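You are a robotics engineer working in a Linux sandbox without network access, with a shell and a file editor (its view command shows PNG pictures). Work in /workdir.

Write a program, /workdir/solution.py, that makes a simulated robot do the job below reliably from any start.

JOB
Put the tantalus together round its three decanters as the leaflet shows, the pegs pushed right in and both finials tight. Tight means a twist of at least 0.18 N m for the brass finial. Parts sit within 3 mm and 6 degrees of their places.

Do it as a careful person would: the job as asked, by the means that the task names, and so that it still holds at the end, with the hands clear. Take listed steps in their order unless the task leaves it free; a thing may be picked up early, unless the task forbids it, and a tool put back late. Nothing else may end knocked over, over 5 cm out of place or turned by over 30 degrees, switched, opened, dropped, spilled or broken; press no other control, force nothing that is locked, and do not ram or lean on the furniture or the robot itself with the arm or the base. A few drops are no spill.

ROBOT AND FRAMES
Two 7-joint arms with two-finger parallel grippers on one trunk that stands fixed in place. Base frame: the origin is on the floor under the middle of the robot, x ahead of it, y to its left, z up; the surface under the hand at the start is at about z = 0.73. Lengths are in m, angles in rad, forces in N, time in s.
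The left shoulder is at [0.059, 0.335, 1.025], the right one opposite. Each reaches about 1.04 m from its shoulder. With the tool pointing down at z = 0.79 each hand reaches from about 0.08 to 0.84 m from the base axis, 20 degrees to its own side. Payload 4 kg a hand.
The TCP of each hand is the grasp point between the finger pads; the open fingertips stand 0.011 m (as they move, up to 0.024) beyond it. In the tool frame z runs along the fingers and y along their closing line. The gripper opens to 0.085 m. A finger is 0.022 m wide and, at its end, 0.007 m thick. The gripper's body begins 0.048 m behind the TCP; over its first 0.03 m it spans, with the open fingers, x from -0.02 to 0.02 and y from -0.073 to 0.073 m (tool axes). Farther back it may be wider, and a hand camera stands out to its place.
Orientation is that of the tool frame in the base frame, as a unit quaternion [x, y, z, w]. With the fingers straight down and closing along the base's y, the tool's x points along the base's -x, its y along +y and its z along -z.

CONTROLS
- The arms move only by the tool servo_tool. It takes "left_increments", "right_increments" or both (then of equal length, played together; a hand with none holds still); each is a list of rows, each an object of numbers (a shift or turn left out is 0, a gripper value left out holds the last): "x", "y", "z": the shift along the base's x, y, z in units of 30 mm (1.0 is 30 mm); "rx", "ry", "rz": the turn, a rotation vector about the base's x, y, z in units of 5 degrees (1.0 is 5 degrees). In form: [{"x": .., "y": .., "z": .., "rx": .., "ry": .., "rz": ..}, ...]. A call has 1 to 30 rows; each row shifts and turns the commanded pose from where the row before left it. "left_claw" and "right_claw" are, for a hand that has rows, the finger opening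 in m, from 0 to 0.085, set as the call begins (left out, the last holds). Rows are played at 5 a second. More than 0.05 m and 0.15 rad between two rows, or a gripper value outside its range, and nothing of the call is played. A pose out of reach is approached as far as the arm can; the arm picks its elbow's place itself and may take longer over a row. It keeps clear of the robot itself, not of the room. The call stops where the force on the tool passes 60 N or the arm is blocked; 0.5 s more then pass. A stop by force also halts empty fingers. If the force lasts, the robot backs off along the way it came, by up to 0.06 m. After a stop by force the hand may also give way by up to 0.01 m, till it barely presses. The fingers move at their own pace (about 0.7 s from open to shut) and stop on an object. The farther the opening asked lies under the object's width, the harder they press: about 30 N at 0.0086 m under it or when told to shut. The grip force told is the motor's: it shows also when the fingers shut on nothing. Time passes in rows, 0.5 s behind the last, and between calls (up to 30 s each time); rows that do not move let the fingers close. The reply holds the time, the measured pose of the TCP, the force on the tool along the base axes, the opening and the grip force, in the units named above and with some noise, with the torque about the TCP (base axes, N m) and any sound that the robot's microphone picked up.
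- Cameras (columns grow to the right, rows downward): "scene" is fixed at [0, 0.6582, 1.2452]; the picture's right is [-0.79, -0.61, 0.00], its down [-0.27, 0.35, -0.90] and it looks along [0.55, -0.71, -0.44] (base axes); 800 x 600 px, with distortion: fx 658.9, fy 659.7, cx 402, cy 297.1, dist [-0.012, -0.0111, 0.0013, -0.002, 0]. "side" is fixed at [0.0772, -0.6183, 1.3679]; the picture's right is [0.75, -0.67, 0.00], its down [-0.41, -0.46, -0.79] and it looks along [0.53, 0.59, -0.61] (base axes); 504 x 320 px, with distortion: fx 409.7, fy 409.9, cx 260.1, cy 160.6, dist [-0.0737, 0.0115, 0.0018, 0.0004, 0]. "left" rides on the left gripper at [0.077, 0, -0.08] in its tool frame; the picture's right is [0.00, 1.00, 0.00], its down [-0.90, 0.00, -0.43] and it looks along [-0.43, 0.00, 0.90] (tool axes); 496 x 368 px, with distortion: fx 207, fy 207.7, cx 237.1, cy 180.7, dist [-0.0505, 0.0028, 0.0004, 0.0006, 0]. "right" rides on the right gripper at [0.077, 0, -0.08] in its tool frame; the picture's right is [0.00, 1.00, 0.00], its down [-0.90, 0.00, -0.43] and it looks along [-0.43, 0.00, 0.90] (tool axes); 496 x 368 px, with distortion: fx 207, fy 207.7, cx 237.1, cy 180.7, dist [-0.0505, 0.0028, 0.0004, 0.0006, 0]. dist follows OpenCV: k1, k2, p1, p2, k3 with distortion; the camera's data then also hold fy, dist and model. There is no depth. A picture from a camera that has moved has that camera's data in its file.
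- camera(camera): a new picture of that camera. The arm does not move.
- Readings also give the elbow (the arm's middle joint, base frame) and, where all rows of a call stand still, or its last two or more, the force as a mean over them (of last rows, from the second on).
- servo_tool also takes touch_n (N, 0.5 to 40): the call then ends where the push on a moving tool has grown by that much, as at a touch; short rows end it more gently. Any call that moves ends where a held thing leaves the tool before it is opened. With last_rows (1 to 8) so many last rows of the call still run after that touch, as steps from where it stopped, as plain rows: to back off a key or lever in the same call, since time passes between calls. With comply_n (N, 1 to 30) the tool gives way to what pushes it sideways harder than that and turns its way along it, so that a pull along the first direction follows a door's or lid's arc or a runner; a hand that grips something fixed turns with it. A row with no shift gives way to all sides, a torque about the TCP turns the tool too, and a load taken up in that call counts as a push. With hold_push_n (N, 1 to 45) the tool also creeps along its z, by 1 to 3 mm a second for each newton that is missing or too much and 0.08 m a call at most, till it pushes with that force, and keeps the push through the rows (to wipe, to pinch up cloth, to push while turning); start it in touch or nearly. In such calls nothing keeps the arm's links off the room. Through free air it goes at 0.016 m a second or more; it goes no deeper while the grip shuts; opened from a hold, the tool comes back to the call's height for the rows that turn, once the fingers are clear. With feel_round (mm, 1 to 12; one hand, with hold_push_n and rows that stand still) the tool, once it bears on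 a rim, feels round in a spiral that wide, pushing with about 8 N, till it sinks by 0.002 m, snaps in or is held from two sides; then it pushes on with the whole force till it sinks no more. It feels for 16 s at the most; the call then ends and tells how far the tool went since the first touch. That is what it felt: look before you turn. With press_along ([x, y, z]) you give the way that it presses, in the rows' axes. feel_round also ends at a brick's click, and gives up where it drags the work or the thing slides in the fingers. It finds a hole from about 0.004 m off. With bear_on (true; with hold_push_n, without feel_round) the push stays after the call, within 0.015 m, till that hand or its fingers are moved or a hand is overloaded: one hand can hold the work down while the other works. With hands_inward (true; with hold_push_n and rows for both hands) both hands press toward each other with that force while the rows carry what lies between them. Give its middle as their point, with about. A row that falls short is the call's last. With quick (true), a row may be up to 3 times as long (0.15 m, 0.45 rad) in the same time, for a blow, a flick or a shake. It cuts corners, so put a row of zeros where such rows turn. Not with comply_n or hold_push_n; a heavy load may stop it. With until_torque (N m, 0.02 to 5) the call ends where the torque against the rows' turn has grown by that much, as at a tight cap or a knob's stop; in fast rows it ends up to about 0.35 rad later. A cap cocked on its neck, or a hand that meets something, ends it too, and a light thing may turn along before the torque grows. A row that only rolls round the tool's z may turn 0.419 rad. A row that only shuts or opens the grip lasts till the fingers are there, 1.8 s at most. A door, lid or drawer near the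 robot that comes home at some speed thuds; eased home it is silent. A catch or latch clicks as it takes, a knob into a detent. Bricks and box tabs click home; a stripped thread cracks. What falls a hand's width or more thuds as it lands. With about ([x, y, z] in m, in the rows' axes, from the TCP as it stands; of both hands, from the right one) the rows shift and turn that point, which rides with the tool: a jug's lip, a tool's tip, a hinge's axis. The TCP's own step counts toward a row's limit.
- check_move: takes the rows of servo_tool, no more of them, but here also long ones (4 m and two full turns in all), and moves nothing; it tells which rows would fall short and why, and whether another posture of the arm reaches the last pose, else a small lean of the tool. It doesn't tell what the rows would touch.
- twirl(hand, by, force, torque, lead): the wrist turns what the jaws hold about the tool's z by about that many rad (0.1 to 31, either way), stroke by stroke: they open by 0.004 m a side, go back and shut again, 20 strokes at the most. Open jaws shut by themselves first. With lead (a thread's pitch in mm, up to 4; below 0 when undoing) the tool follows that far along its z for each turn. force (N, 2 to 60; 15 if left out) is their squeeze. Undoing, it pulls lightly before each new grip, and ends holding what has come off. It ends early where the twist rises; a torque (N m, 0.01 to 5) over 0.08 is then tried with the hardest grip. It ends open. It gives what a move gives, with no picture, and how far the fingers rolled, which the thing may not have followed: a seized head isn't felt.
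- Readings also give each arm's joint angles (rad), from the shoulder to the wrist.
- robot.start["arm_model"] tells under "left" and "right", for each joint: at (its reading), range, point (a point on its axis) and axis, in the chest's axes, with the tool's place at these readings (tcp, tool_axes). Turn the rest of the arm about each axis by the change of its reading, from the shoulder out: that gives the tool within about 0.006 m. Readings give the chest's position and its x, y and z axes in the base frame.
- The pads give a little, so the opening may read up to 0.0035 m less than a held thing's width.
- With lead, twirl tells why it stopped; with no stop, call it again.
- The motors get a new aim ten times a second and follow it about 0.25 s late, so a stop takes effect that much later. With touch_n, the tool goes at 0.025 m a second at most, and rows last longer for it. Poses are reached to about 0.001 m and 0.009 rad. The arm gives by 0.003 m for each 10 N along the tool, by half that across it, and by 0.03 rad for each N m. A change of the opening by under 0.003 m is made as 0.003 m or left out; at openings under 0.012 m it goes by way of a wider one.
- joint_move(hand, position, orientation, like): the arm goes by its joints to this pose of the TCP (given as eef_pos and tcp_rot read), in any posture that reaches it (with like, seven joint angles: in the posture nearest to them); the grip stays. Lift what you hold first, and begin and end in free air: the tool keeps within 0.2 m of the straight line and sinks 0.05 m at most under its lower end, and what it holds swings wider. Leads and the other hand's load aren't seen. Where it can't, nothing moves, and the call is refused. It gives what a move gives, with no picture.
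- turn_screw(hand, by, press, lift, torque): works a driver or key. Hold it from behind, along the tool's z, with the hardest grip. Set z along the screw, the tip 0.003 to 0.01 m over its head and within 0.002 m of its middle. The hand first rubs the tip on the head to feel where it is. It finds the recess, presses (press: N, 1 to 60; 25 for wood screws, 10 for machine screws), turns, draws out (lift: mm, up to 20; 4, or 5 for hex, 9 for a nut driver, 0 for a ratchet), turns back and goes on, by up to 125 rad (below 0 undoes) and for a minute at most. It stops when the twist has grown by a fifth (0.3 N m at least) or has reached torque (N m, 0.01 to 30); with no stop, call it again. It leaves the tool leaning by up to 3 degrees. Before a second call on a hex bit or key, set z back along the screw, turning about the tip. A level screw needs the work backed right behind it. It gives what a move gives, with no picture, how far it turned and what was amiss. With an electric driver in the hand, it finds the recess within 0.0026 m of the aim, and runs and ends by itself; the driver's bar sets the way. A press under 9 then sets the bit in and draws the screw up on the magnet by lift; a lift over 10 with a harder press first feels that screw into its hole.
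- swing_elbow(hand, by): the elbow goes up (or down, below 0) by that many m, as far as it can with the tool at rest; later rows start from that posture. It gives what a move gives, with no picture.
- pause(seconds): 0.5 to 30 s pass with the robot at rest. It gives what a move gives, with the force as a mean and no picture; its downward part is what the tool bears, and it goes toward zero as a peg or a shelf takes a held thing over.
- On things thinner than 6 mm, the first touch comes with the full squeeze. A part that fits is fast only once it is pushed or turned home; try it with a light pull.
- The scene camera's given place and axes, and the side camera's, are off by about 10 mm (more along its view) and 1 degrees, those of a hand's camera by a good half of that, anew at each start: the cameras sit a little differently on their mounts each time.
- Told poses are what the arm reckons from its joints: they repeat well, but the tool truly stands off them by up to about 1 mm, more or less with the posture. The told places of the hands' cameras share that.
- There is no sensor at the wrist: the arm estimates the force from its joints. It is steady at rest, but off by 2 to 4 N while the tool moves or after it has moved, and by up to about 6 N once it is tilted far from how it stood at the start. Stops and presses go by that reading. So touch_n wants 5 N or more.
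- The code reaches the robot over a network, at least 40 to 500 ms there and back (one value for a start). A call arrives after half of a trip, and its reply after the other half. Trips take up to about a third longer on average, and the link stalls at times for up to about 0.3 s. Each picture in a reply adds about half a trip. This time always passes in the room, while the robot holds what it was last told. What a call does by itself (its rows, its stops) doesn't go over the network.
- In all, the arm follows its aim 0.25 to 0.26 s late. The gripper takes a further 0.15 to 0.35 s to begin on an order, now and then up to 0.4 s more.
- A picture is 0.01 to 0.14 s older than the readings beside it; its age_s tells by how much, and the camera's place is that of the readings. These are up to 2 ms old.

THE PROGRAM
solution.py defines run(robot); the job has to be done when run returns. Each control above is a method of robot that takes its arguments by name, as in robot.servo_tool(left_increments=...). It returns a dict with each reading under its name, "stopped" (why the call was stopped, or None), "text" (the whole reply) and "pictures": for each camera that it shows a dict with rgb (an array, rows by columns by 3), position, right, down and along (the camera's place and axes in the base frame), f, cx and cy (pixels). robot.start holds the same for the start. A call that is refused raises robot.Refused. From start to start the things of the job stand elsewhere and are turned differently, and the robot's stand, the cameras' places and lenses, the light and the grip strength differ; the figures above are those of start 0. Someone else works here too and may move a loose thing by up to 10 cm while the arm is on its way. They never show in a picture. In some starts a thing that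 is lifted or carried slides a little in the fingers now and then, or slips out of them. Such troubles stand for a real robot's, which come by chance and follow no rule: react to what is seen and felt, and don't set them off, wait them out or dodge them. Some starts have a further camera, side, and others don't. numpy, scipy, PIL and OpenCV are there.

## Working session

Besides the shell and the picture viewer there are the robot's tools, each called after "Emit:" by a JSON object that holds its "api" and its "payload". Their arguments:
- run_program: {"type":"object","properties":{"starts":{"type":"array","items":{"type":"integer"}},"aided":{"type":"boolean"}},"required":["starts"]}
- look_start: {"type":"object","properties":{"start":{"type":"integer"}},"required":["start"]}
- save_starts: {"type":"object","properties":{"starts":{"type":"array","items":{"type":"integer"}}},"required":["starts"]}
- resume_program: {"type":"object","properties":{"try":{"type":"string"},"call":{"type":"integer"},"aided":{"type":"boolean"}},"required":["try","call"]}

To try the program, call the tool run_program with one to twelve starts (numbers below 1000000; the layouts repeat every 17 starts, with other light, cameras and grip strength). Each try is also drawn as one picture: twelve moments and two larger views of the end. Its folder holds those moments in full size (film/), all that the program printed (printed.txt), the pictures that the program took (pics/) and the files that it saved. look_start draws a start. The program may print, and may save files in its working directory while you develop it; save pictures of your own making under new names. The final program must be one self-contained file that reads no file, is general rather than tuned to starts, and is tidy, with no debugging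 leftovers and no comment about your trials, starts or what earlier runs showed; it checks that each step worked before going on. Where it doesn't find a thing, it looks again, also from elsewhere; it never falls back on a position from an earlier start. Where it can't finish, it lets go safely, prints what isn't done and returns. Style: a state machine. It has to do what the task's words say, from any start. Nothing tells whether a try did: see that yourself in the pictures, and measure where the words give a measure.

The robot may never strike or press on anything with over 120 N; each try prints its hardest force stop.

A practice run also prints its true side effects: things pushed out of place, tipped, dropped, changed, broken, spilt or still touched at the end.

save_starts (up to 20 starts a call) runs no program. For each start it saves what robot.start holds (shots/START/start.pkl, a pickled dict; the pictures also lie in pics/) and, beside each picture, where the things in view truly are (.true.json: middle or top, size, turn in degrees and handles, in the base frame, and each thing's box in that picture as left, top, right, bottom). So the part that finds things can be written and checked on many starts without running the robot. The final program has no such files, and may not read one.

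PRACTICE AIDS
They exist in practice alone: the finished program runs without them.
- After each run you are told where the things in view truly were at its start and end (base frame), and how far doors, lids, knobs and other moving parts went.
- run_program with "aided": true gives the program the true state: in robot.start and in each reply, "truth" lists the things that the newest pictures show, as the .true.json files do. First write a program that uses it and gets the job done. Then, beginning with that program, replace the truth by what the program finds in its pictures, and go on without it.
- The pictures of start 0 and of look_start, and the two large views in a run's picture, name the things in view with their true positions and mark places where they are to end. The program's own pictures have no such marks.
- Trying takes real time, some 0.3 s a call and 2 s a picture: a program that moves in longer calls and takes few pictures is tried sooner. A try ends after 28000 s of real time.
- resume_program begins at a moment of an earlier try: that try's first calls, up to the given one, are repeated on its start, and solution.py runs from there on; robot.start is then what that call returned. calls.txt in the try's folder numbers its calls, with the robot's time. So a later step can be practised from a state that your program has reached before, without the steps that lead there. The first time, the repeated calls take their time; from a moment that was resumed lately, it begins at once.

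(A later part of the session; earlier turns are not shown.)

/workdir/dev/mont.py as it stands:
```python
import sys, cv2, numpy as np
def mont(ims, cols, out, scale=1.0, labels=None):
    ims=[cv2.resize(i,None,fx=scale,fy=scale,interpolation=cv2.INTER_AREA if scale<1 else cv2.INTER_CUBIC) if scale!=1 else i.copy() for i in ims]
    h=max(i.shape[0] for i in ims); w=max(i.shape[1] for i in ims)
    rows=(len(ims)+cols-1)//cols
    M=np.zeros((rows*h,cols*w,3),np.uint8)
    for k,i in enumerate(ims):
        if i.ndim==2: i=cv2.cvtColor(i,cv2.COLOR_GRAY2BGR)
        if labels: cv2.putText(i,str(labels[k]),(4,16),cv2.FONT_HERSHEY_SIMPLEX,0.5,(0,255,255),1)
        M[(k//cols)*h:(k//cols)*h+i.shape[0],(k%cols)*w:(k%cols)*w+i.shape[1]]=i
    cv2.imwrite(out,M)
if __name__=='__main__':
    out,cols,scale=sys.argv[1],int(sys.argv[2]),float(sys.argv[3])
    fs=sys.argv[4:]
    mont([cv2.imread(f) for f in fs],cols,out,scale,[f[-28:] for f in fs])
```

```bash
cd /workdir && cat src/g_skills.py
```

```text
# ---------------------------------------------------------------- skills

HIGH_VIEWS = ((0.45, 0.15, 10), (0.62, 0.22, 20), (0.5, 0.38, 90),
              (0.55, 0.05, 90), (0.5, 0.18, 180), (0.52, 0.17, 260))
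HELD, SLID = (0.6, 0.3, 0.6, 0.3, 0.5, 0.3), (5, 0.4, 5, 0.5, 6, 0.5)
SEATED, AMISS = (1.2, 1.2, 1.5, 0.7, 0.7, 1.5), (3, 3, 8, 3, 3, 3)
STANDING = (1.5, 1.5, 0.2, 0.6, 0.6, 1)
NUDGES = np.array([(0, 0), (0, 0), (1.3, 0), (-1.3, 0), (0, 1.3), (0, -1.3),
                   (1.8, 1.8), (-1.8, -1.8), (1.8, -1.8), (-1.8, 1.8)]) * MM


def tool_at(hand, x, y, z, heading):
    """The pose of a tool that points down, with y and the heading counted outward."""
    return to_poses(np.array([x, OUTWARD[hand] * y, z, 0, 0, OUTWARD[hand] * heading * DEG]))


class Worker(Rig):
    """What the robot can do with the things on the table: look, take, put down and fit."""

    def __init__(self, robot):
        super().__init__(robot)
        self.world, self.lights, self.keep_free = World(), {}, []

    # ---- getting about

    def obstacles(self, arm, *left_out):
        return self.world.around(arm.load, *left_out) + [Part("hand", HAND, pose=self.other(arm).pose)]

    def try_travel(self, arm, tool, claw=None):
        """Go to a tool pose by a clear path; tells whether there is one."""
        path = find_path(arm.hand, arm.state, to_states(arm.hand, tool), arm.spheres(claw), self.obstacles(arm))
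        if path is None or not self.can_follow(arm, path):
            return False
        self.follow(arm, path, claw)
        return True

    def travel(self, arm, tool, claw=None):
        if not self.try_travel(arm, tool, claw):
            raise Setback(f"there is no clear path for the {arm.hand} hand")

    def park(self, arm):
        """Take an arm out of the other's way."""
        parked = tool_at(arm.hand, 0.3, 0.42, 1.05, 70)
        if stride(between(arm.pose, parked)) < 20 * MM or self.try_travel(arm, parked):
            return
        for heading in (180, 100, 260):
            if self.try_travel(arm, tool_at(arm.hand, 0.42, 0.25, 1.08, heading)):
                break
        else:
            self.creep(arm, shift(LIFT) @ backed(arm.pose, 10 * MM), "free air")
        self.travel(arm, parked)

    def approach(self, tools, opening, left_out=(), hands=HANDS, costs=0, hover=HOVER):
        """Hover before the handiest of some tool poses; gives the arm and the pose, or Nones."""
        options = []
        for arm in (self.arms[hand] for hand in hands):
            total = costs + 0.4 * stride(to_states(arm.hand, tools) - arm.state) + effort(
                arm.hand, tools, [-hover * tools[:, :3, 2]], hand_spheres(opening), self.world.around(*left_out))
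            options += [(total[k], arm, tools[k]) for k in np.flatnonzero(np.isfinite(total))]
        for _, arm, tool in sorted(options, key=lambda option: option[0])[:8]:
            self.park(self.other(arm))
            if self.try_travel(arm, backed(tool, hover), opening):
                return arm, tool
        return None, None

    def withdraw(self, arm):
        """Leave the things by the way that the hand came."""
        self.slide(arm, arm.way_back)
        arm.way_back = None

    # ---- looking

    def see(self, arm):
        view = self.look(arm)
        view.sort_colours(self.lights[arm.hand])
        return view

    def look_over(self, arm, attempt):
        """Pictures of the table from high up; each further attempt looks from elsewhere."""
        self.park(self.other(arm))
        views, other_way = [], np.sin(2.0 * attempt) * np.array([-0.05, 0.08, 25])
        for x, y, heading in HIGH_VIEWS + other_way:
            if any(self.try_travel(arm, tool_at(arm.hand, x, y, z, heading), OPEN) for z in (1.02, 1.07)):
                views.append(self.look(arm))
        if not views:
            raise Setback(f"the {arm.hand} hand gets nowhere to look")
        if arm.hand not in self.lights:
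            self.lights[arm.hand] = table_light(views)
        for view in views:
            view.sort_colours(self.lights[arm.hand])
        return views

    def look_round(self, point, distance, hands=HANDS):
        """Pictures of a point from four sides, with the tool a distance from it or more."""
        views = []
        for side in range(4):
            heading, lean, across, farther = grid(90 * side + np.array([-30, 0, 30]), (0, -25, 25),
                                                  (0, -25, 25), (0, 0.05, 0.11)).T
            states = np.c_[np.tile(point, (len(lean), 1)), np.c_[across, lean, heading] * DEG]
            tools = to_poses(states) @ shift(np.outer(distance + farther, -Z))
            costs = 10 * farther + (abs(across) + abs(lean + 10)) / 80
            clear = gaps(hand_spheres(OPEN), tools, self.world.around()) > 0.9 * BERTH
            arm, _ = self.approach(tools[clear], OPEN, (), hands, costs[clear], 0)
            if arm:
                views.append(self.see(arm))
        return views

    def spot(self, part, views):
        """Note where a part, or the plinth, lies now."""
        pose, quality = self.world.follow_up(part, views)
        if quality < FOUND:
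            part.sure = False
            raise Setback(f"the {part.name} is not where it was")
        self.world.put(part, pose)

    def track(self, arm, view):
        """Note how the load sits in the fingers now."""
        pose, quality = self.world.follow_up(arm.load, [view], doubt(HELD, arm.pose), doubt(SLID, arm.pose))
        if quality > FOUND:
            arm.load.pose, arm.grip = pose, inv(pose) @ arm.pose

    def locate(self, slot, views):
        """Note where the plinth and what bears a slot stand; gives the slot's place."""
        self.spot(self.world.plinth, views)
        for part in (host.part for host in slot.hosts):
            pose, quality = self.world.refit(part, part.pose, views, 3, doubt(STANDING))
            if quality > FOUND:
                part.pose = pose
        return slot.place(self.world.plinth.pose)

    def inspect(self, slot, views):
        """Look how a part sits in its slot; gives how far it stands out, endless if it is awry."""
        part, home = slot.part, self.locate(slot, views)
        pose, quality = self.world.follow_up(part, views, doubt(SEATED, home), doubt(AMISS, home))
        if quality < FOUND:
            part.sure, part.slot = False, None
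            raise Setback(f"the {part.name} is not in its place")
        part.pose = pose
        off = between(UPRIGHT, inv(part.shape.like(home, pose)) @ pose)
        awry = norm(off[:2]) > 4 * MM + 0.05 * abs(off[2]) or norm(off[3:]) > 7 * DEG
        return np.inf if awry else off[2] * np.sign(slot.depth)

    # ---- taking and leaving

    def take(self, arm, part, leg):
        """Grip a part as a leg says, wherever the camera then shows it to be, and lift it."""
        hold = inv(part.pose) @ leg.take
        self.travel(arm, backed(leg.take), leg.width + SLACK)
        for _ in range(3):
            self.spot(part, [self.see(arm)])
            error = stride(between(arm.pose, backed(part.pose @ hold)))
            if stride(between(leg.take, part.pose @ hold)) > 15 * MM:
                raise Setback(f"the {part.name} has been moved")
            self.settle(arm, backed(part.pose @ hold))
            if error < 4 * MM:
                break
        arm.way_back = arm.pose
        self.creep(arm, part.pose @ hold, part.name)
        self.spot(part, [self.see(arm)])
        if stride(between(arm.pose, part.pose @ hold)) > 6 * MM:
            raise Setback(f"the {part.name} has been moved")
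        self.settle(arm, part.pose @ hold)
        self.set_claw(arm, 0)
        if abs(arm.width - leg.width) > 4 * MM:
            self.set_claw(arm, leg.width + SLACK)
            part.sure = False
            raise Setback(f"the fingers did not get the {part.name}")
        left_over = between(UPRIGHT, inv(part.pose @ hold) @ arm.pose) * (1, 0, 1, 0, 1, 0)
        arm.load, arm.grip, arm.way_back = part, hold @ moved(UPRIGHT, left_over), shift(LIFT) @ arm.pose
        self.withdraw(arm)

    def let_go(self, arm):
        """Open the fingers and draw them back."""
        arm.load, arm.way_back = None, backed(arm.pose)
        self.set_claw(arm, arm.width + 0.7 * SLACK)
        self.withdraw(arm)

    def put_down(self, arm, pose):
        """Set the load down on the table, from where it hangs over its place."""
        part = arm.load
        self.track(arm, self.see(arm))
        tool = part.shape.like(pose, part.pose) @ arm.grip
        arm.way_back = shift(LIFT) @ tool
        self.settle(arm, arm.way_back)
        self.lower(arm, tool)
        self.let_go(arm)
        part.pose = at_rest(part.shape, part.pose)
        self.spot(part, [self.see(arm)])

    def put_anywhere(self, arm):
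        """Set the load down at the handiest free place."""
        part, options = arm.load, []
        for pose, cost, _ in stops(self.world, part, self.keep_free):
            poses = pose @ part.shape.spins
            tools = shift(2 * MM * Z) @ poses @ arm.grip
            costs = cost + 0.6 * stride(to_states(arm.hand, tools) - arm.state) + effort(
                arm.hand, tools, [LIFT], hand_spheres(arm.width + SLACK), self.obstacles(arm))
            options += [(costs[k], poses[k]) for k in np.argsort(costs)[:2] if np.isfinite(costs[k])]
        for _, pose in sorted(options, key=lambda option: option[0])[:12]:
            if self.try_travel(arm, shift(LIFT) @ pose @ arm.grip):
                return self.put_down(arm, pose)
        raise Setback(f"there is no place to put the {part.name} down")

    def can_carry(self, arm, part, leg, way):
        """Whether there are clear paths, within the arm's reach, for all of a leg."""
        take, leave = (to_states(arm.hand, tool) for tool in (leg.take, leg.leave))
        hover, lifted, before = (state + np.r_[by, 0, 0, 0] for state, by in (
            (take, -HOVER * leg.take[:3, 2]), (take, LIFT), (leave, way)))
        laden = np.vstack([hand_spheres(leg.width), part.shape.spheres(inv(part.pose) @ leg.take)])
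        there = find_path(arm.hand, arm.state, hover, arm.spheres(leg.width + SLACK), self.obstacles(arm))
        if there is None:
            return False
        onward = find_path(arm.hand, lifted, before, laden, self.obstacles(arm, part))
        return onward is not None and self.can_follow(arm, np.array([*there, take, *onward, leave]))

    def bring(self, part, goal=None, waiting=()):
        """Do the next move toward a goal, or set a part aside.

        Gives the arm if it now holds the part before the goal. waiting lists the parts for
        which this one is being taken out of the way.
        """
        world, states = self.world, [arm.state for arm in self.arms.values()]
        for leg in itertools.islice(plan(world, part, goal, world.around(part), self.keep_free, states), 30):
            arm, way = self.arms[leg.hand], goal.way if leg.stop is None else LIFT
            self.park(self.other(arm))
            if self.can_carry(arm, part, leg, way):
                pose = leg.leave @ inv(leg.take) @ part.pose
                self.take(arm, part, leg)
                self.travel(arm, shift(way) @ pose @ arm.grip)
                return arm if leg.stop is None else self.put_down(arm, pose)
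        fixed = world.around(part, *(other for other in world.loose() if other not in waiting))
        for leg in itertools.islice(plan(world, part, goal, fixed, self.keep_free, states), 10):
            tools = np.array([leg.take, backed(leg.take), leg.leave, backed(leg.leave)])
            if len(waiting) < 3 and self.clear_away(hand_spheres(leg.width + SLACK), tools, (*waiting, part)):
                return None
        raise Setback(f"the hands don't get at the {part.name}")

    def clear_away(self, spheres, tools, waiting=()):
        """Move the loose part that is most in the way of spheres; tells whether there is one."""
        near = {part: gaps(spheres, tools, [part]).min() for part in self.world.loose() if part not in waiting}
        part = min(near, key=near.get, default=None)
        if part is None or near[part] > 8 * MM:
            return False
        self.bring(part, None, waiting)
        return True

    # ---- fitting

    def line_up(self, arm, slot, views):
        """Hold the load squarely before its slot; gives the tool's pose for the load at home."""
        for _ in range(4):
            views.append(self.see(arm))
            self.track(arm, views[-1])
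            home = self.locate(slot, views)
            tool = arm.load.shape.like(home, arm.load.pose) @ arm.grip
            before = shift(slot.way_out(home)) @ tool
            error = stride(between(arm.pose, before))
            if error > 12 * MM:
                self.travel(arm, before)
                views.clear()
            self.settle(arm, before)
            if error < 1.5 * MM:
                break
        arm.way_back = arm.pose
        return tool

    def look_along(self, arm):
        """Pictures from either side of the hand's place, along the load, and back to that place."""
        start, views = arm.pose, []
        along = arm.load.pose[:3, 0] * np.sign(arm.load.pose[:3, 0] @ start[:3, 0])
        for by in (-0.07, 0.1):
            if self.try_travel(arm, shift(along * by + (-0.045, 0, 0.02)) @ start):
                views.append(self.see(arm))
        self.travel(arm, start)
        return views

    def insert(self, arm, slot):
        """Lower the load into its slot until it bears, trying again where it meets the rim."""
        part = arm.load
        views = self.look_along(arm) if len(slot.hosts) == 2 else []
        for nudge in NUDGES:
            tool = shift(self.world.plinth.pose[:3, :2] @ nudge) @ self.line_up(arm, slot, views)
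            self.settle(arm, shift(Z * (slot.depth + 5 * MM)) @ tool)
            self.lower(arm, shift(Z * slot.short) @ tool)
            self.track(arm, self.see(arm))
            out = part.pose[2, 3] - slot.place(self.world.plinth.pose)[2, 3]
            if out < min(slot.short + 3 * MM, (slot.short + slot.depth) / 2):
                return
            self.slide(arm, shift(LIFT * (slot.depth + slot.lead - out) / LIFT[2]) @ arm.pose)
            views.clear()
        raise Setback(f"the {part.name} does not go in")

    def feed(self, arm, stay, slot):
        """Push the peg in the fingers most of the way into its hole, against the other hand."""
        for nudge in NUDGES:
            tool = self.line_up(arm, slot, [])
            home = slot.place(self.world.plinth.pose)
            ahead = home[:3, 2]
            self.settle(arm, shift(slot.way_out(home) + home[:3, :2] @ nudge) @ tool)
            gone, _ = self.push(arm, ahead, 12 * MM - slot.lead, 14, stay)
            if gone > 6 * MM - slot.lead:
                arm.load.slot, arm.load, arm.way_back = slot, None, None
                gone, _ = self.push(arm, ahead, slot.short - slot.depth - slot.lead - gone, 21, stay)
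                slot.part.pose = arm.pose @ inv(arm.grip)
                return self.let_go(arm)
            self.withdraw(arm)
        raise Setback("the peg does not go in")

    def back_up(self, stay, tools):
        """Set a shut hand against the back of the plinth, in one of some tool poses."""
        back = self.world.plinth.pose[:3, 1]
        for tool in tools[:10]:
            behind = shift(10 * MM * back) @ tool
            if self.try_travel(stay, backed(behind), 0):
                stay.way_back = backed(behind)
                self.creep(stay, behind, "back of the plinth")
                return self.creep(stay, shift(-1.5 * MM * back) @ tool, "back of the plinth")
        raise Setback("the other hand does not get behind the plinth")

    def drive_home(self, arm, stay, slot):
        """Push a peg that sticks out with the shut fingertips; tells whether it is then home."""
        out = self.inspect(slot, [self.see(arm)])
        for limit in (28, 38):
            home = slot.place(self.world.plinth.pose)
            if np.isinf(out):
                raise Setback("the peg is askew in its hole")
            tool = shift(-home[:3, 2] * (out + 5 * MM)) @ home @ PUSHER
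            arm.way_back = backed(tool)
            self.slide(arm, arm.way_back, claw=0)
            self.creep(arm, tool, "peg")
            self.settle(arm, tool)
            _, stalled = self.push(arm, home[:3, 2], out + 12 * MM, limit, stay)
            self.slide(arm, shift(-5 * MM * home[:3, 2]) @ arm.pose)
            self.withdraw(arm)
            self.set_claw(arm, 40 * MM)
            before, slot.part.pose = out, slot.place(self.world.plinth.pose)
            out = self.inspect(slot, [self.see(arm)])
            if stalled and out < 1.5 * MM:
                return True
        return False
```

```bash
cd /workdir && cat src/h_job.py; cat dev/build.py; cat dev/t15.py; ls dev
```

```text
# ---------------------------------------------------------------- the job

TWIST, THREAD_PITCH = 0.25, 1.0
MOST_SETBACKS, MOST_ROUNDS = 7, 30


class Job(Worker):
    """The state machine: each state does one piece of work and names the state that follows."""

    def __init__(self, robot):
        super().__init__(robot)
        self.steps = leaflet(self.world)
        self.rounds, self.setbacks = Counter(), Counter()

    def run(self):
        state = "survey"
        while state != "end":
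            self.rounds[state] += 1
            try:
                state = getattr(self, state)()
            except Setback as setback:
                print(f"{state}: {setback}")
                self.setbacks[state] += 1
                state = "recover" if self.setbacks[state] <= MOST_SETBACKS else "give_up"
            if self.rounds[state] > MOST_ROUNDS:
                state = "give_up"

    # ---- states

    def survey(self):
        """Look over the table, first from high up and then closer, and find what is not known."""
        world, first = self.world, self.rounds["survey"] == 1
        views = [view for arm in self.arms.values() for view in self.look_over(arm, self.rounds["survey"] - 1)]
        volume = Volume(views)
        world.table |= volume.bare_table()
        mounts = [arm.mount for arm in self.arms.values()] if world.plinth.pose is None else []
        self.find_plinth(views, volume, mounts)
        self.verify(views)
        lost = [part for part in world.parts if not part.sure]
        world.search([part for part in lost if part.shape in (LEAFLET, BAR, POST, DECANTER)], views, volume)
        if first or any(not part.sure for part in lost):
            for hand in HANDS[::-1]:
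                views += self.look_round(world.plinth.centre - 0.04 * X, 0.13, [hand])
            world.put(world.plinth, world.refit(world.plinth, world.plinth.pose, views, 6, mounts=mounts)[0])
            self.verify(views)
            world.search([part for part in world.parts if not part.sure], views, Volume(views))
        for part in lost:
            if part.sure and part in world.pieces and not (first and self.lies_as_usual(part)):
                world.reorient(part, self.look_round(part.centre, 0.08) or views)
        world.table |= cv2.dilate(footprints(world.around(*world.fixtures)), np.ones((11, 11)))
        missing = [part.name for part in world.parts if not part.sure]
        if missing and (self.rounds["survey"] < 3 or not all(part.sure for part in world.pieces)):
            raise Setback("not found: " + ", ".join(missing))
        return "make_room"

    def make_room(self):
        """Take the bar from behind the plinth, where the work will shut it off."""
        world = self.world
        if not self.open_slots("pegs"):
            self.keep_free = []
            return "posts"
        self.keep_free = [Part("room to work", WORK_ROOM, pose=work_pose(world, self.steps))]
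        if gaps(BAR.spheres(), world.bar.pose, self.keep_free) > 0:
            return "posts"
        self.bring(world.bar)
        return "make_room"

    def posts(self):
        return "posts" if self.stand_in_place("posts") else "move_plinth"

    def move_plinth(self):
        """Slide the plinth to where nothing fixed is before the peg holes."""
        world, plinth = self.world, self.world.plinth
        goal = work_pose(world, self.steps) if self.open_slots("pegs") else plinth.pose
        if stride(between(plinth.pose, goal)) < MM:
            return "pegs"
        self.keep_free[0].pose = goal
        if self.clear_away(PLINTH.spheres(), np.array([plinth.pose, *straight(plinth.pose, goal, 6)])[1:]):
            return "move_plinth"
        arm, tool = self.approach(plinth.pose @ WEB_GRIPS, WEB + SLACK)
        if not arm:
            raise Setback("the hands don't get at the plinth")
        hold, arm.way_back = inv(plinth.pose) @ tool, arm.pose
        self.spot(plinth, [self.see(arm)])
        if stride(between(tool, plinth.pose @ hold)) > 10 * MM:
            raise Setback("the plinth has been moved")
        self.settle(arm, backed(plinth.pose @ hold))
        self.creep(arm, plinth.pose @ hold, "plinth")
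        self.set_claw(arm, 0)
        try:
            self.slide(arm, goal @ hold, 4 * MM, touch_n=15)
        finally:
            world.put(plinth, at_rest(PLINTH, arm.pose @ inv(hold)))
        self.let_go(arm)
        self.spot(plinth, [self.see(arm)])
        return "move_plinth"

    def pegs(self):
        """Push a peg right in, with the other hand behind the plinth."""
        world, plinth = self.world, self.world.plinth
        for slot in self.open_slots("pegs")[:1]:
            options = teams(slot, plinth.pose, world.around(plinth, slot.part))
            if not options:
                return self.clear_lane(slot)
            pushers = {pusher for _, pusher, _ in options}
            if slot.part:
                arm, _ = self.approach((slot.part.pose @ PUSHER)[None], 40 * MM, [slot.part], pushers)
                if not arm:
                    raise Setback("the hands don't get at the peg")
            else:
                arm = self.fetch(slot, pushers)
            if arm:
                self.locate(slot, [self.see(arm)])
                stay, options = self.other(arm), teams(slot, plinth.pose, world.around(plinth, slot.part, arm.load))
                self.back_up(stay, [tool for _, pusher, tool in options if pusher == arm.hand])
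                if arm.load:
                    self.feed(arm, stay, slot)
                slot.done = self.drive_home(arm, stay, slot)
                self.slide(stay, shift(10 * MM * plinth.pose[:3, 1]) @ stay.pose)
                self.withdraw(stay)
                if not slot.done:
                    raise Setback("the peg is not right in")
            return "pegs"
        self.keep_free = []
        return "decanters"

    def decanters(self):
        return "decanters" if self.stand_in_place("decanters") else "stoppers"

    def stoppers(self):
        """Push a stopper into its decanter: in the fingers and, if need be, with their tips."""
        for slot in self.open_slots("stoppers")[:1]:
            arm = self.press_on_top(slot) if slot.part else self.fetch(slot)
            if arm and arm.load:
                self.insert(arm, slot)
                arm.load.slot, arm.way_back = slot, None
                self.push(arm, -Z, slot.short + 4 * MM, 20)
                self.let_go(arm)
            if arm:
                slot.done = self.inspect(slot, [self.see(arm)]) < 2 * MM
            return "stoppers"
        return "bar"

    def bar(self):
        return "bar" if self.stand_in_place("bar") else "finials"

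    def finials(self):
        """Start a finial on its stud, or twirl one that is started until it is tight."""
        for slot in self.open_slots("finials")[:1]:
            if slot.part:
                self.tighten(slot)
            elif arm := self.fetch(slot):
                self.insert(arm, slot)
                arm.load.slot, arm.load, arm.way_back = slot, None, backed(arm.pose)
                self.call("twirl", hand=arm.hand, by=4.0, torque=TWIST, lead=THREAD_PITCH)
                self.withdraw(arm)
            return "finials"
        return "check"

    def check(self):
        """Look the whole over; what stands out of its place gets another push or turn."""
        world = self.world
        views = self.look_round(world.plinth.centre + 0.1 * Z, 0.2)
        self.spot(world.plinth, views)
        for step in ("pegs", "stoppers", "finials") if self.rounds["check"] == 1 else ():
            for slot in self.steps[step]:
                near = world.best_views(slot.part, slot.part.pose, views)
                if len(near) > 1:
                    slot.done = self.inspect(slot, near) < 3 * MM
        return "make_room" if any(map(self.open_slots, self.steps)) else "finish"

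    def recover(self):
        """Get both hands free and empty, so that the work can go on from what is there."""
        arms = sorted(self.arms.values(), key=lambda arm: arm.load is not None)
        for arm in arms:
            if arm.load and arm.load.slot:
                arm.load, arm.way_back = None, backed(arm.pose)
            if not arm.load and 4 * MM < arm.width:
                self.set_claw(arm, arm.width + 6 * MM)
        inside = {arm: straight(arm.pose, arm.way_back, 12) for arm in arms if arm.way_back is not None}
        for arm in inside:
            arm.way_back = None
        if inside:
            self.play(inside)
        for arm in arms:
            if arm.load:
                self.put_anywhere(arm)
            self.park(arm)
        return "make_room" if all(part.sure for part in self.world.parts) else "survey"

    def give_up(self):
        """Let go safely, as far as that can be done, and tell what is left."""
        try:
            self.recover()
        except Setback as setback:
            print(f"giving up: {setback}")
            for arm in self.arms.values():
                self.set_down_here(arm)
        left = [f"{len(slots)} of the {step}" for step in self.steps if (slots := self.open_slots(step))]
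        print("Not done: " + ", ".join(left) if left else "All parts are in, but could not be checked.")
        return "end"

    def finish(self):
        for arm in self.arms.values():
            self.park(arm)
        print("The tantalus is together.")
        return "end"

    # ---- pieces of work

    def open_slots(self, step):
        """The slots of a step that are still to do: the begun ones, then those with the nearest parts."""
        def farness(slot):
            return min((part.centre[0] for part in slot.parts if part.sure), default=0) - bool(slot.part)

        return sorted((slot for slot in self.steps[step] if not slot.done), key=farness)

    def find_plinth(self, views, volume, mounts):
        """Find the plinth; the first time, that also shows how the cameras sit on the hands."""
        world, plinth = self.world, self.world.plinth
        poses = volume.candidates(plinth, PLINTH.rests[0], FLOOR.reshape(-1, 3), 1)
        for pose in ([] if mounts else [plinth.pose]) + poses:
            pose, quality = world.refit(plinth, PLINTH.like(pose, turn(-Z * np.pi / 2)), views, 12, mounts=mounts)
            if quality > 0.55:
                return world.put(plinth, pose)
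        for mount in mounts:
            mount[:] = UPRIGHT
        raise Setback("the plinth is not found")

    def verify(self, views):
        """Bring the places of the loose parts up to date; those that are gone become unsure."""
        for part in self.world.loose():
            near = self.world.best_views(part, part.pose, views)
            if len(near) > 1:
                part.pose, quality = self.world.refit(part, part.pose, near, 6)
                part.sure = quality > FOUND

    @staticmethod
    def lies_as_usual(part):
        return part.shape is PEG or abs(part.pose[2, :3] - part.shape.rests[0][2, :3])[2] < 0.1

    def fetch(self, slot, hands=HANDS):
        """Do the next move toward filling a slot; gives the arm if it holds the part before it."""
        home = slot.place(self.world.plinth.pose)
        part = min((part for part in slot.parts if not part.slot),
                   key=lambda part: norm(part.centre - home[:3, 3]))
        stop_short = home[:3, 2] * min(slot.short, 0)
        return self.bring(part, Goal(shift(stop_short) @ home, slot.way_out(home) - stop_short, hands))

    def stand_in_place(self, step):
        """Work on the next part of a step that only has to be set in; tells whether there is one."""
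        for slot in self.open_slots(step)[:1]:
            if arm := self.fetch(slot):
                self.insert(arm, slot)
                part, arm.load.slot = arm.load, slot
                self.let_go(arm)
                slot.done = self.inspect(slot, [self.see(arm)]) < 2.5 * MM
                if not slot.done:
                    part.slot = None
                    raise Setback(f"the {part.name} does not sit right")
                home = part.shape.like(self.world.plinth.pose @ slot.pose, part.pose)
                part.pose = shift((part.pose - home)[:3, 3] * (1, 1, 0)) @ home
            return True
        return False

    def clear_lane(self, slot):
        """Move a loose part that keeps the hands from a peg hole, or else the plinth."""
        world, pose = self.world, self.world.plinth.pose
        options = teams(slot, pose, world.around(world.plinth, slot.part, *world.loose()))
        if not options:
            return "move_plinth"
        home, backstop = pose @ slot.pose, shift(10 * MM * pose[:3, 1]) @ options[0][2]
        lane = shift(np.outer((0, 0.5, 1), slot.way_out(home))) @ home @ PUSHER
        if not (self.clear_away(ROUND_A_PEG, lane) or self.clear_away(
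                SHUT, np.array([options[0][2], backstop, backed(backstop, HOVER / 2), backed(backstop)]))):
            raise Setback("the way to the peg hole can't be cleared")
        return "pegs"

    def press_on_top(self, slot):
        """Press a stopper down with the shut fingertips; gives the arm."""
        part = slot.part
        top = apply(part.pose, Z * (STOPPER.high[2] + tip_reach(0) + 6 * MM))[0]
        arm, tool = self.approach(shift(top) @ STOPPER.spins @ DOWN, 0, [part])
        if not arm:
            raise Setback(f"the hands don't get at the {part.name}")
        arm.way_back = arm.pose
        self.creep(arm, tool, part.name)
        self.push(arm, -Z, slot.depth + 8 * MM, 40)
        self.withdraw(arm)
        self.set_claw(arm, 45 * MM)
        part.pose = slot.place(self.world.plinth.pose)
        return arm

    def tighten(self, slot):
        """Grip a finial afresh over its stud and twirl it until the twist is reached."""
        part, grip = slot.part, min(HOLDS[FINIAL], key=lambda hold: hold.cost)
        arm, tool = self.approach(shift(part.pose[:3, 3]) @ FINIAL.spins @ grip.pose, grip.width + SLACK, [part])
        if not arm:
            raise Setback("the hands don't get at the finial")
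        if self.inspect(slot, [self.see(arm)]) > slot.depth - 2 * MM:
            part.slot = None
            raise Setback("the finial is not on its stud")
        tool[:3, 3] = part.pose[:3, 3] + grip.pose[:3, 3]
        arm.way_back = backed(tool)
        self.settle(arm, arm.way_back)
        self.creep(arm, tool, part.name)
        self.settle(arm, tool)
        for _ in range(5):
            stopped = self.call("twirl", hand=arm.hand, by=12.0, torque=TWIST, lead=THREAD_PITCH)["stopped"]
            if stopped:
                break
        part.pose = shift(Z * (arm.pose[2, 3] - tool[2, 3])) @ part.pose
        self.let_go(arm)
        slot.done = self.inspect(slot, [self.see(arm)]) < 2 * MM and "torque asked" in (stopped or "")
        if not slot.done:
            raise Setback("the finial is not tight")

    def set_down_here(self, arm):
        """As a last resort, lower the load onto whatever is under it and leave it there."""
        try:
            if arm.load:
                self.lower(arm, shift(Z * -headroom(arm.spheres(), arm.pose)) @ arm.pose)
                self.let_go(arm)
        except Setback as setback:
            print(f"giving up: {setback}")


def run(robot):
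    Job(robot).run()
import sys,glob
src=''.join(open(f).read() for f in sorted(glob.glob('/workdir/src/*.py')))
open('/workdir/dev/sol.py','w').write(src)
if len(sys.argv)>1:
    open('/workdir/solution.py','w').write(src+''.join('\n'+open('/workdir/dev/'+f+'.py').read() for f in sys.argv[1:] if f!='final'))
from maps import *
L=pickle.load(open('layouts.pkl','rb')); TB=pickle.load(open('tables.pkl','rb'))
SH['peg rest']=(PEG_REST,'seam'); SH['rack']=(RACK,'seam')
def world(n):
    w=World(); w.table=TB[n].astype(np.uint8)
    for name,pose in L[n][0]:
        sh,c=SH[name]
        p=[p for p in w.parts if p.shape is sh and p.colour==c and not p.sure][0]
        p.pose=lying(sh,pose); p.sure=True
    return w
if __name__=='__main__':
  print(len(BACKSTOPS))
  for n in range(17):
    w=world(n); S=leaflet(w); t=time.time()
    try: P=work_pose(w,S)
    except Setback as e: print(n,e); continue
    fx=w.fixtures
    print(n,w.plinth.pose[:2,3],(between(w.plinth.pose,P)/MD)[[0,1,5]],round(time.time()-t,1),[(round(float(T[0][0]),2),T[0][1],len(T)) for T in (teams(s,P,fx) for s in S['pegs'])])
base.py
build.py
col.pkl
geo.py
layouts.pkl
ld.py
m0.pkl
m1.py
m2.py
m3.py
m4.py
maps.py
mont.py
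mounts.pkl
sol.py
survey1.py
t1.py
t10.py
t11.py
t12.py
t13.py
t14.py
t15.py
t2.py
t3.py
t4.py
t5.py
t6.py
t7.py
t8.py
t9.py
tables.pkl
util.py
x1.py
x10.py
x11.py
x12.py
x13.py
x2.py
x3.py
x4.py
x5.py
x6.py
x7.py
x8.py
x9.py
x_plinth.pkl
```

```bash
cd /workdir/dev && cat util.py maps.py | head -120; cat survey1.py | head -60
```

```text
import sys,os,pickle,json,glob,time
sys.path.insert(0,'/workdir/dev')
os.system('python3 /workdir/dev/build.py')
from sol import *
from mont import mont
np.set_printoptions(suppress=True,precision=2,linewidth=200)
def load(run): return pickle.load(open(glob.glob(f'/workdir/runs/{run}*/shots.pkl')[0],'rb'))
def toolof(r,h,pre=''):
    T=shift(r[pre+h+'_eef_pos']); T[:3,:3]=Rotation.from_quat(r[pre+h+'_tcp_rot']).as_matrix(); return T
def oldview(s,mount):
    h=s['cam']; C=shift(s['position']); C[:3,:3]=np.c_[s['right'],s['down'],s['along']]
    v=View(s,mount,C@inv(CAMT),s.get('r_'+h+'_width',0.085)); v.truth=s.get('truth'); return v
CAMT=shift((0.077,0,-0.08)); CAMT[:3,:3]=np.c_[Y,unit(np.array([-0.9023,0,-0.431])),unit(np.array([-0.431,0,0.9023]))]
def canvas(v,sc=2,gam=0.8,mask=False):
    im=(((v.rgb/255.)**gam)*255).astype(np.uint8)[...,::-1].copy()
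    if mask: im[...,0][v.open==0]=120
    return cv2.resize(im,None,fx=sc,fy=sc,interpolation=cv2.INTER_CUBIC)
def dots(im,px,sc=2,col=(0,255,255)):
    for u in (px+.5)*sc-.5:
        if abs(u).max()<1e4: cv2.circle(im,(int(round(u[0]*8)),int(round(u[1]*8))),6,col,-1,cv2.LINE_AA,3)
def overlay(v,parts,sc=2,mask=False,gam=0.8):
    im=canvas(v,sc,gam,mask); parts=[p for p in parts if p.pose is not None]
    for p in parts:
        t=Trace(v,p.shape,p.pose,[q for q in parts if q is not p],3)
        if len(t.local):
            o,w=t.match(1.0); ok=(w>0.2)&(abs(o)<0.9)
            dots(im,t.pixels[ok],sc,(0,255,0)); dots(im,t.pixels[~ok],sc,(255,0,255))
    return im
def crop(im,v,P,half,sc):
    c=np.round(v.project(np.array(P)[None])[0]*sc).astype(int); h=int(half*sc)
    im=cv2.copyMakeBorder(im,h,h,h,h,0); c=np.clip(c,0,[im.shape[1]-2*h,im.shape[0]-2*h]); return im[c[1]:c[1]+2*h,c[0]:c[0]+2*h]
SH={'tantalus plinth':(PLINTH,'wood'),'end post':(POST,'wood'),'locking bar':(BAR,'wood'),'brass peg':(PEG,'brass'),'brass finial':(FINIAL,'brass'),'tantalus leaflet':(LEAFLET,'paper')}
for c in ('red','green','blue'): SH[c+' decanter']=(DECANTER,c); SH[c+' stopper']=(STOPPER,c)
def truepart(t):
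    """pose from a truth entry (axis direction of lying round things is a guess from yaw)"""
    sh,c=SH[t['name']]; p=Part(t['name'],sh,c); yaw=t['yaw']*DEG; tilt=t.get('tilt',0)*DEG
    if sh is POST and tilt>0.5: R=turn(Z*yaw)@turn(X*np.pi/2)
    elif sh is PEG: R=turn(Z*(yaw-np.pi/2))@turn(Y*tilt)
    elif sh is LEAFLET: R=turn(Z*(yaw+np.pi/2))@turn(Y*36*DEG)
    elif sh.round: R=turn(Z*(yaw-np.pi/2))@turn(Y*tilt)
    else: R=turn(Z*yaw)
    p.pose=shift(t['centre'])@R@shift(-sh.middle*(1 if sh is not BAR else np.array([1,1,29/27.75]))); return p
M0=moved(np.eye(4),np.array([-2.24,-2.92,7.61,3.44,4.98,0.37])*1e-3)

def fitdims(make,x0,groups,prior=3.0,iters=6):
    """groups: list of (pose, firmness, views, others)"""
    from scipy.spatial import cKDTree
    x=np.array(x0,float); poses=[g[0].copy() for g in groups]; n=len(x)
    for it in range(iters):
        sp=[2.5,2,1.5,1.2,1,1][min(it,5)]; part=Part('p',make(x),'x'); TG=[]
        for gi,(p0,F,views,others) in enumerate(groups):
            for v in views:
                t=Trace(v,part.shape,poses[gi],others,5)
                if len(t.local)<6: continue
                o,w=t.match(sp); TG.append((gi,v,t.pixels+o[:,None]*t.normal,t.normal,w,t.local))
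        def res(shape,poses):
            out=[]
            for gi,v,q,nn,w,loc in TG:
                E=shape.edges(apply(inv(poses[gi]),v.pose[:3,3])[0]); k=cKDTree(E[:,:3]).query(loc)[1]
                E=carried(poses[gi],E[k]); px=v.project(E[:,:3]); al=unit(v.project(E[:,:3]+1e-4*E[:,3:6])-px); m=al[:,::-1]*(-1,1); m*=np.sign((m*nn).sum(1))[:,None]
                out.append(((px-q)*m).sum(1))
            return np.concatenate(out)
        W=np.concatenate([t[4] for t in TG]); r=res(part.shape,poses); J=[]
        for k in range(n):
            e=np.zeros(n); e[k]=0.15; J.append(np.clip((res(make(x+e),poses)-res(make(x-e),poses))/0.3,-3,3))
        for gi in range(len(groups)):
            for k in range(6):
                e=np.zeros(6); e[k]=1e-4 if k<3 else 1e-3; P=list(poses); P[gi]=moved(poses[gi],e); J.append((res(part.shape,P)-r)/e[k])
        J=np.array(J).T; w=W/(1+(r/(0.45*sp))**2)/0.3; H=J.T@(J*w[:,None]); g=J.T@(w*r)
        H[:n,:n]+=np.eye(n)/prior**2; g[:n]+=(x-x0)/prior**2
        for gi,G in enumerate(groups):
            s=slice(n+6*gi,n+6*gi+6); H[s,s]+=G[1]; g[s]+=G[1]@between(G[0],poses[gi])
        d=-np.linalg.solve(H,g); x+=d[:n]
        for gi in range(len(groups)): poses[gi]=moved(poses[gi],d[n+6*gi:n+6*gi+6])
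    print('x',np.round(x,1),'sd',np.round(np.sqrt(np.diag(inv(H)))[:n],1),'n',len(r),'inl',round(((abs(r)<0.8)&(W>0.2)).mean(),2))
    for G,P in zip(groups,poses): print('   moved',np.round(between(G[0],P)/np.repeat((MM,DEG),3),1))
    return x,poses
def starttruth(n):
    T={}
    for f in glob.glob(f'/workdir/shots/{n}/pics/*.true.json'):
        for t in json.load(open(f))['things']: T[(t['name'],tuple(t['centre']))]=t
    return list(T.values())
def tp(s,name,near=None):
    L=[truepart(t) for t in (s.get('truth') or starttruth(0)) if t['name']==name]
    if near is not None: L.sort(key=lambda p:norm(p.centre[:2]-near))
    return L[0]
MD=np.repeat((MM,DEG),3)
def surveyrun(n): return sorted(glob.glob(f'/workdir/runs/01[678]_start{n}'))[-1]
def surveydata(n,calibrated=True):
    S=pickle.load(open(surveyrun(n)+'/shots.pkl','rb'))
    M={h:np.eye(4) for h in HANDS}
    if calibrated: M=pickle.load(open('/workdir/dev/mounts.pkl','rb'))[n]
    V=[]
    for s in S:
        v=View(s,M[s['cam']],camera_pose(s)@inv(s['camt']),s['r_'+s['cam']+'_width']); v.tag=s['tag']; v.hand=s['cam']; V.append(v)
    T={}
    for s in S:
        for t in s['truth']:
            if t['name'] in SH: T[(t['name'],tuple(t['centre']))]=t
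    parts=[truepart(t) for t in T.values()]
    pegs=[p.centre for p in parts if p.shape is PEG]; mid=np.mean(pegs,0)*(1,1,0)+Z*TABLE
    for name,sh,off in (('peg rest',PEG_REST,(0.003,0,0)),('rack',RACK,(-0.022,0.215,0))):
        p=Part(name,sh,'seam'); p.pose=shift(mid+off); parts.append(p)
    return V,M,parts
def named(parts,name): return [p for p in parts if name in p.name]
def colourviews(V):
    for h in HANDS:
        ref=table_light([v for v in V if v.hand==h and v.tag=='survey'])
        for v in V:
            if v.hand==h: v.sort_colours(ref)
PAL=np.array([(30,70,130),(0,220,255),(0,0,255),(0,255,0),(255,80,0),(255,255,255),(70,70,70),(200,200,0)],float)
def paint(c): return np.clip(c[...,:8].astype(float)@PAL,0,255).astype(np.uint8)
import sol
def poseerr(p,pose,truth):
    L=[q for q in truth if q.shape is p.shape and (q.colour==p.colour or p.colour=='seam')]
    if not L: return 'no truth '+str(apply(pose,p.shape.middle)[0].round(3)),0
    c=apply(pose,p.shape.middle)[0]; q=min(L,key=lambda q:norm(q.centre-c))
    a=np.arccos(np.clip(q.pose[:3,2]@pose[:3,2],-1,1))/DEG
    if not p.shape.round: a=max(a,np.arccos(min(1,abs(q.pose[:3,0]@pose[:3,0])))/DEG)
    return f'{((c-q.centre)/MM).round(1)} {a:.1f}',max(norm(c-q.centre)/MM,a)
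import pickle
def run(robot):
    rig=Rig(robot); shots=[]
    cam=robot.camera
    class R:
        Refused=robot.Refused; start=robot.start; servo_tool=staticmethod(robot.servo_tool); check_move=staticmethod(robot.check_move)
        @staticmethod
        def camera(camera):
            r=cam(camera=camera); p=dict(r['pictures'][camera]); p['cam']=camera; p['truth']=r.get('truth'); p['r_'+camera+'_width']=rig.arms[camera].width; p['camt']=rig.arms[camera].camera_in_tool; p['read']=rig.arms[camera].pose; shots.append(p); return r
        @staticmethod
        def servo_tool(**k):
            R.last=robot.servo_tool(**k); return R.last
    rig.robot=R
    def go(h,T,tag=''):
        arm=rig.arms[h]; path=find_path(h,arm.state,to_states(h,T),arm.spheres(),OB)
        if path is None: print(h,tag,'no path',leeway(h,to_states(h,T))); return False
        if not rig.can_follow(arm,path): print(h,tag,'cannot follow'); return False
        try: rig.follow(arm,path)
        except Setback as e: print(h,tag,e); return False
        q=R.last[h+'_joint angles']
        LOG.append((h,T,q,R.last[h+'_elbow'],arm.pose,R.last['time']))
        return True
    OB=[]; LOG=[]
    def P(x,y,z,psi,lean=0): return to_poses(np.array([x,y,z,0,lean*DEG,psi*DEG]))
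    truth={}
    for t in robot.start['truth']: truth[t['name']]=t
    pl=np.array(truth['tantalus plinth']['centre'])
    go('right',P(0.3,-0.42,1.05,-70),'park')
    for h in HANDS:
        s=OUTWARD[h]
        for x,y,psi in ((0.45,0.15,10),(0.62,0.22,20),(0.5,0.38,90),(0.55,0.05,90),(0.5,0.18,180),(0.52,0.17,260)):
            if go(h,P(x,s*y,1.02,s*psi),(x,y,psi)): rig.look(rig.arms[h]); shots[-1]['tag']='survey'
        for dx,dy,z,psi,lean in ((-0.03,0,0.9,250,0),(-0.05,0.06,0.9,170,0),(-0.03,0.03,0.9,80,0),(-0.06,0,0.86,0,-30)):
            if go(h,P(min(pl[0]+dx,0.6),pl[1]+s*dy,z,s*psi,lean),(dx,dy,psi)): rig.look(rig.arms[h]); shots[-1]['tag']='cal'
        go(h,P(0.4,s*0.1,1.0,0),'up')
        go(h,P(0.3,s*0.42,1.05,s*70),'park')
    print('time',R.last['time'])
    pickle.dump(shots,open('shots.pkl','wb')); pickle.dump(LOG,open('log.pkl','wb'))
```

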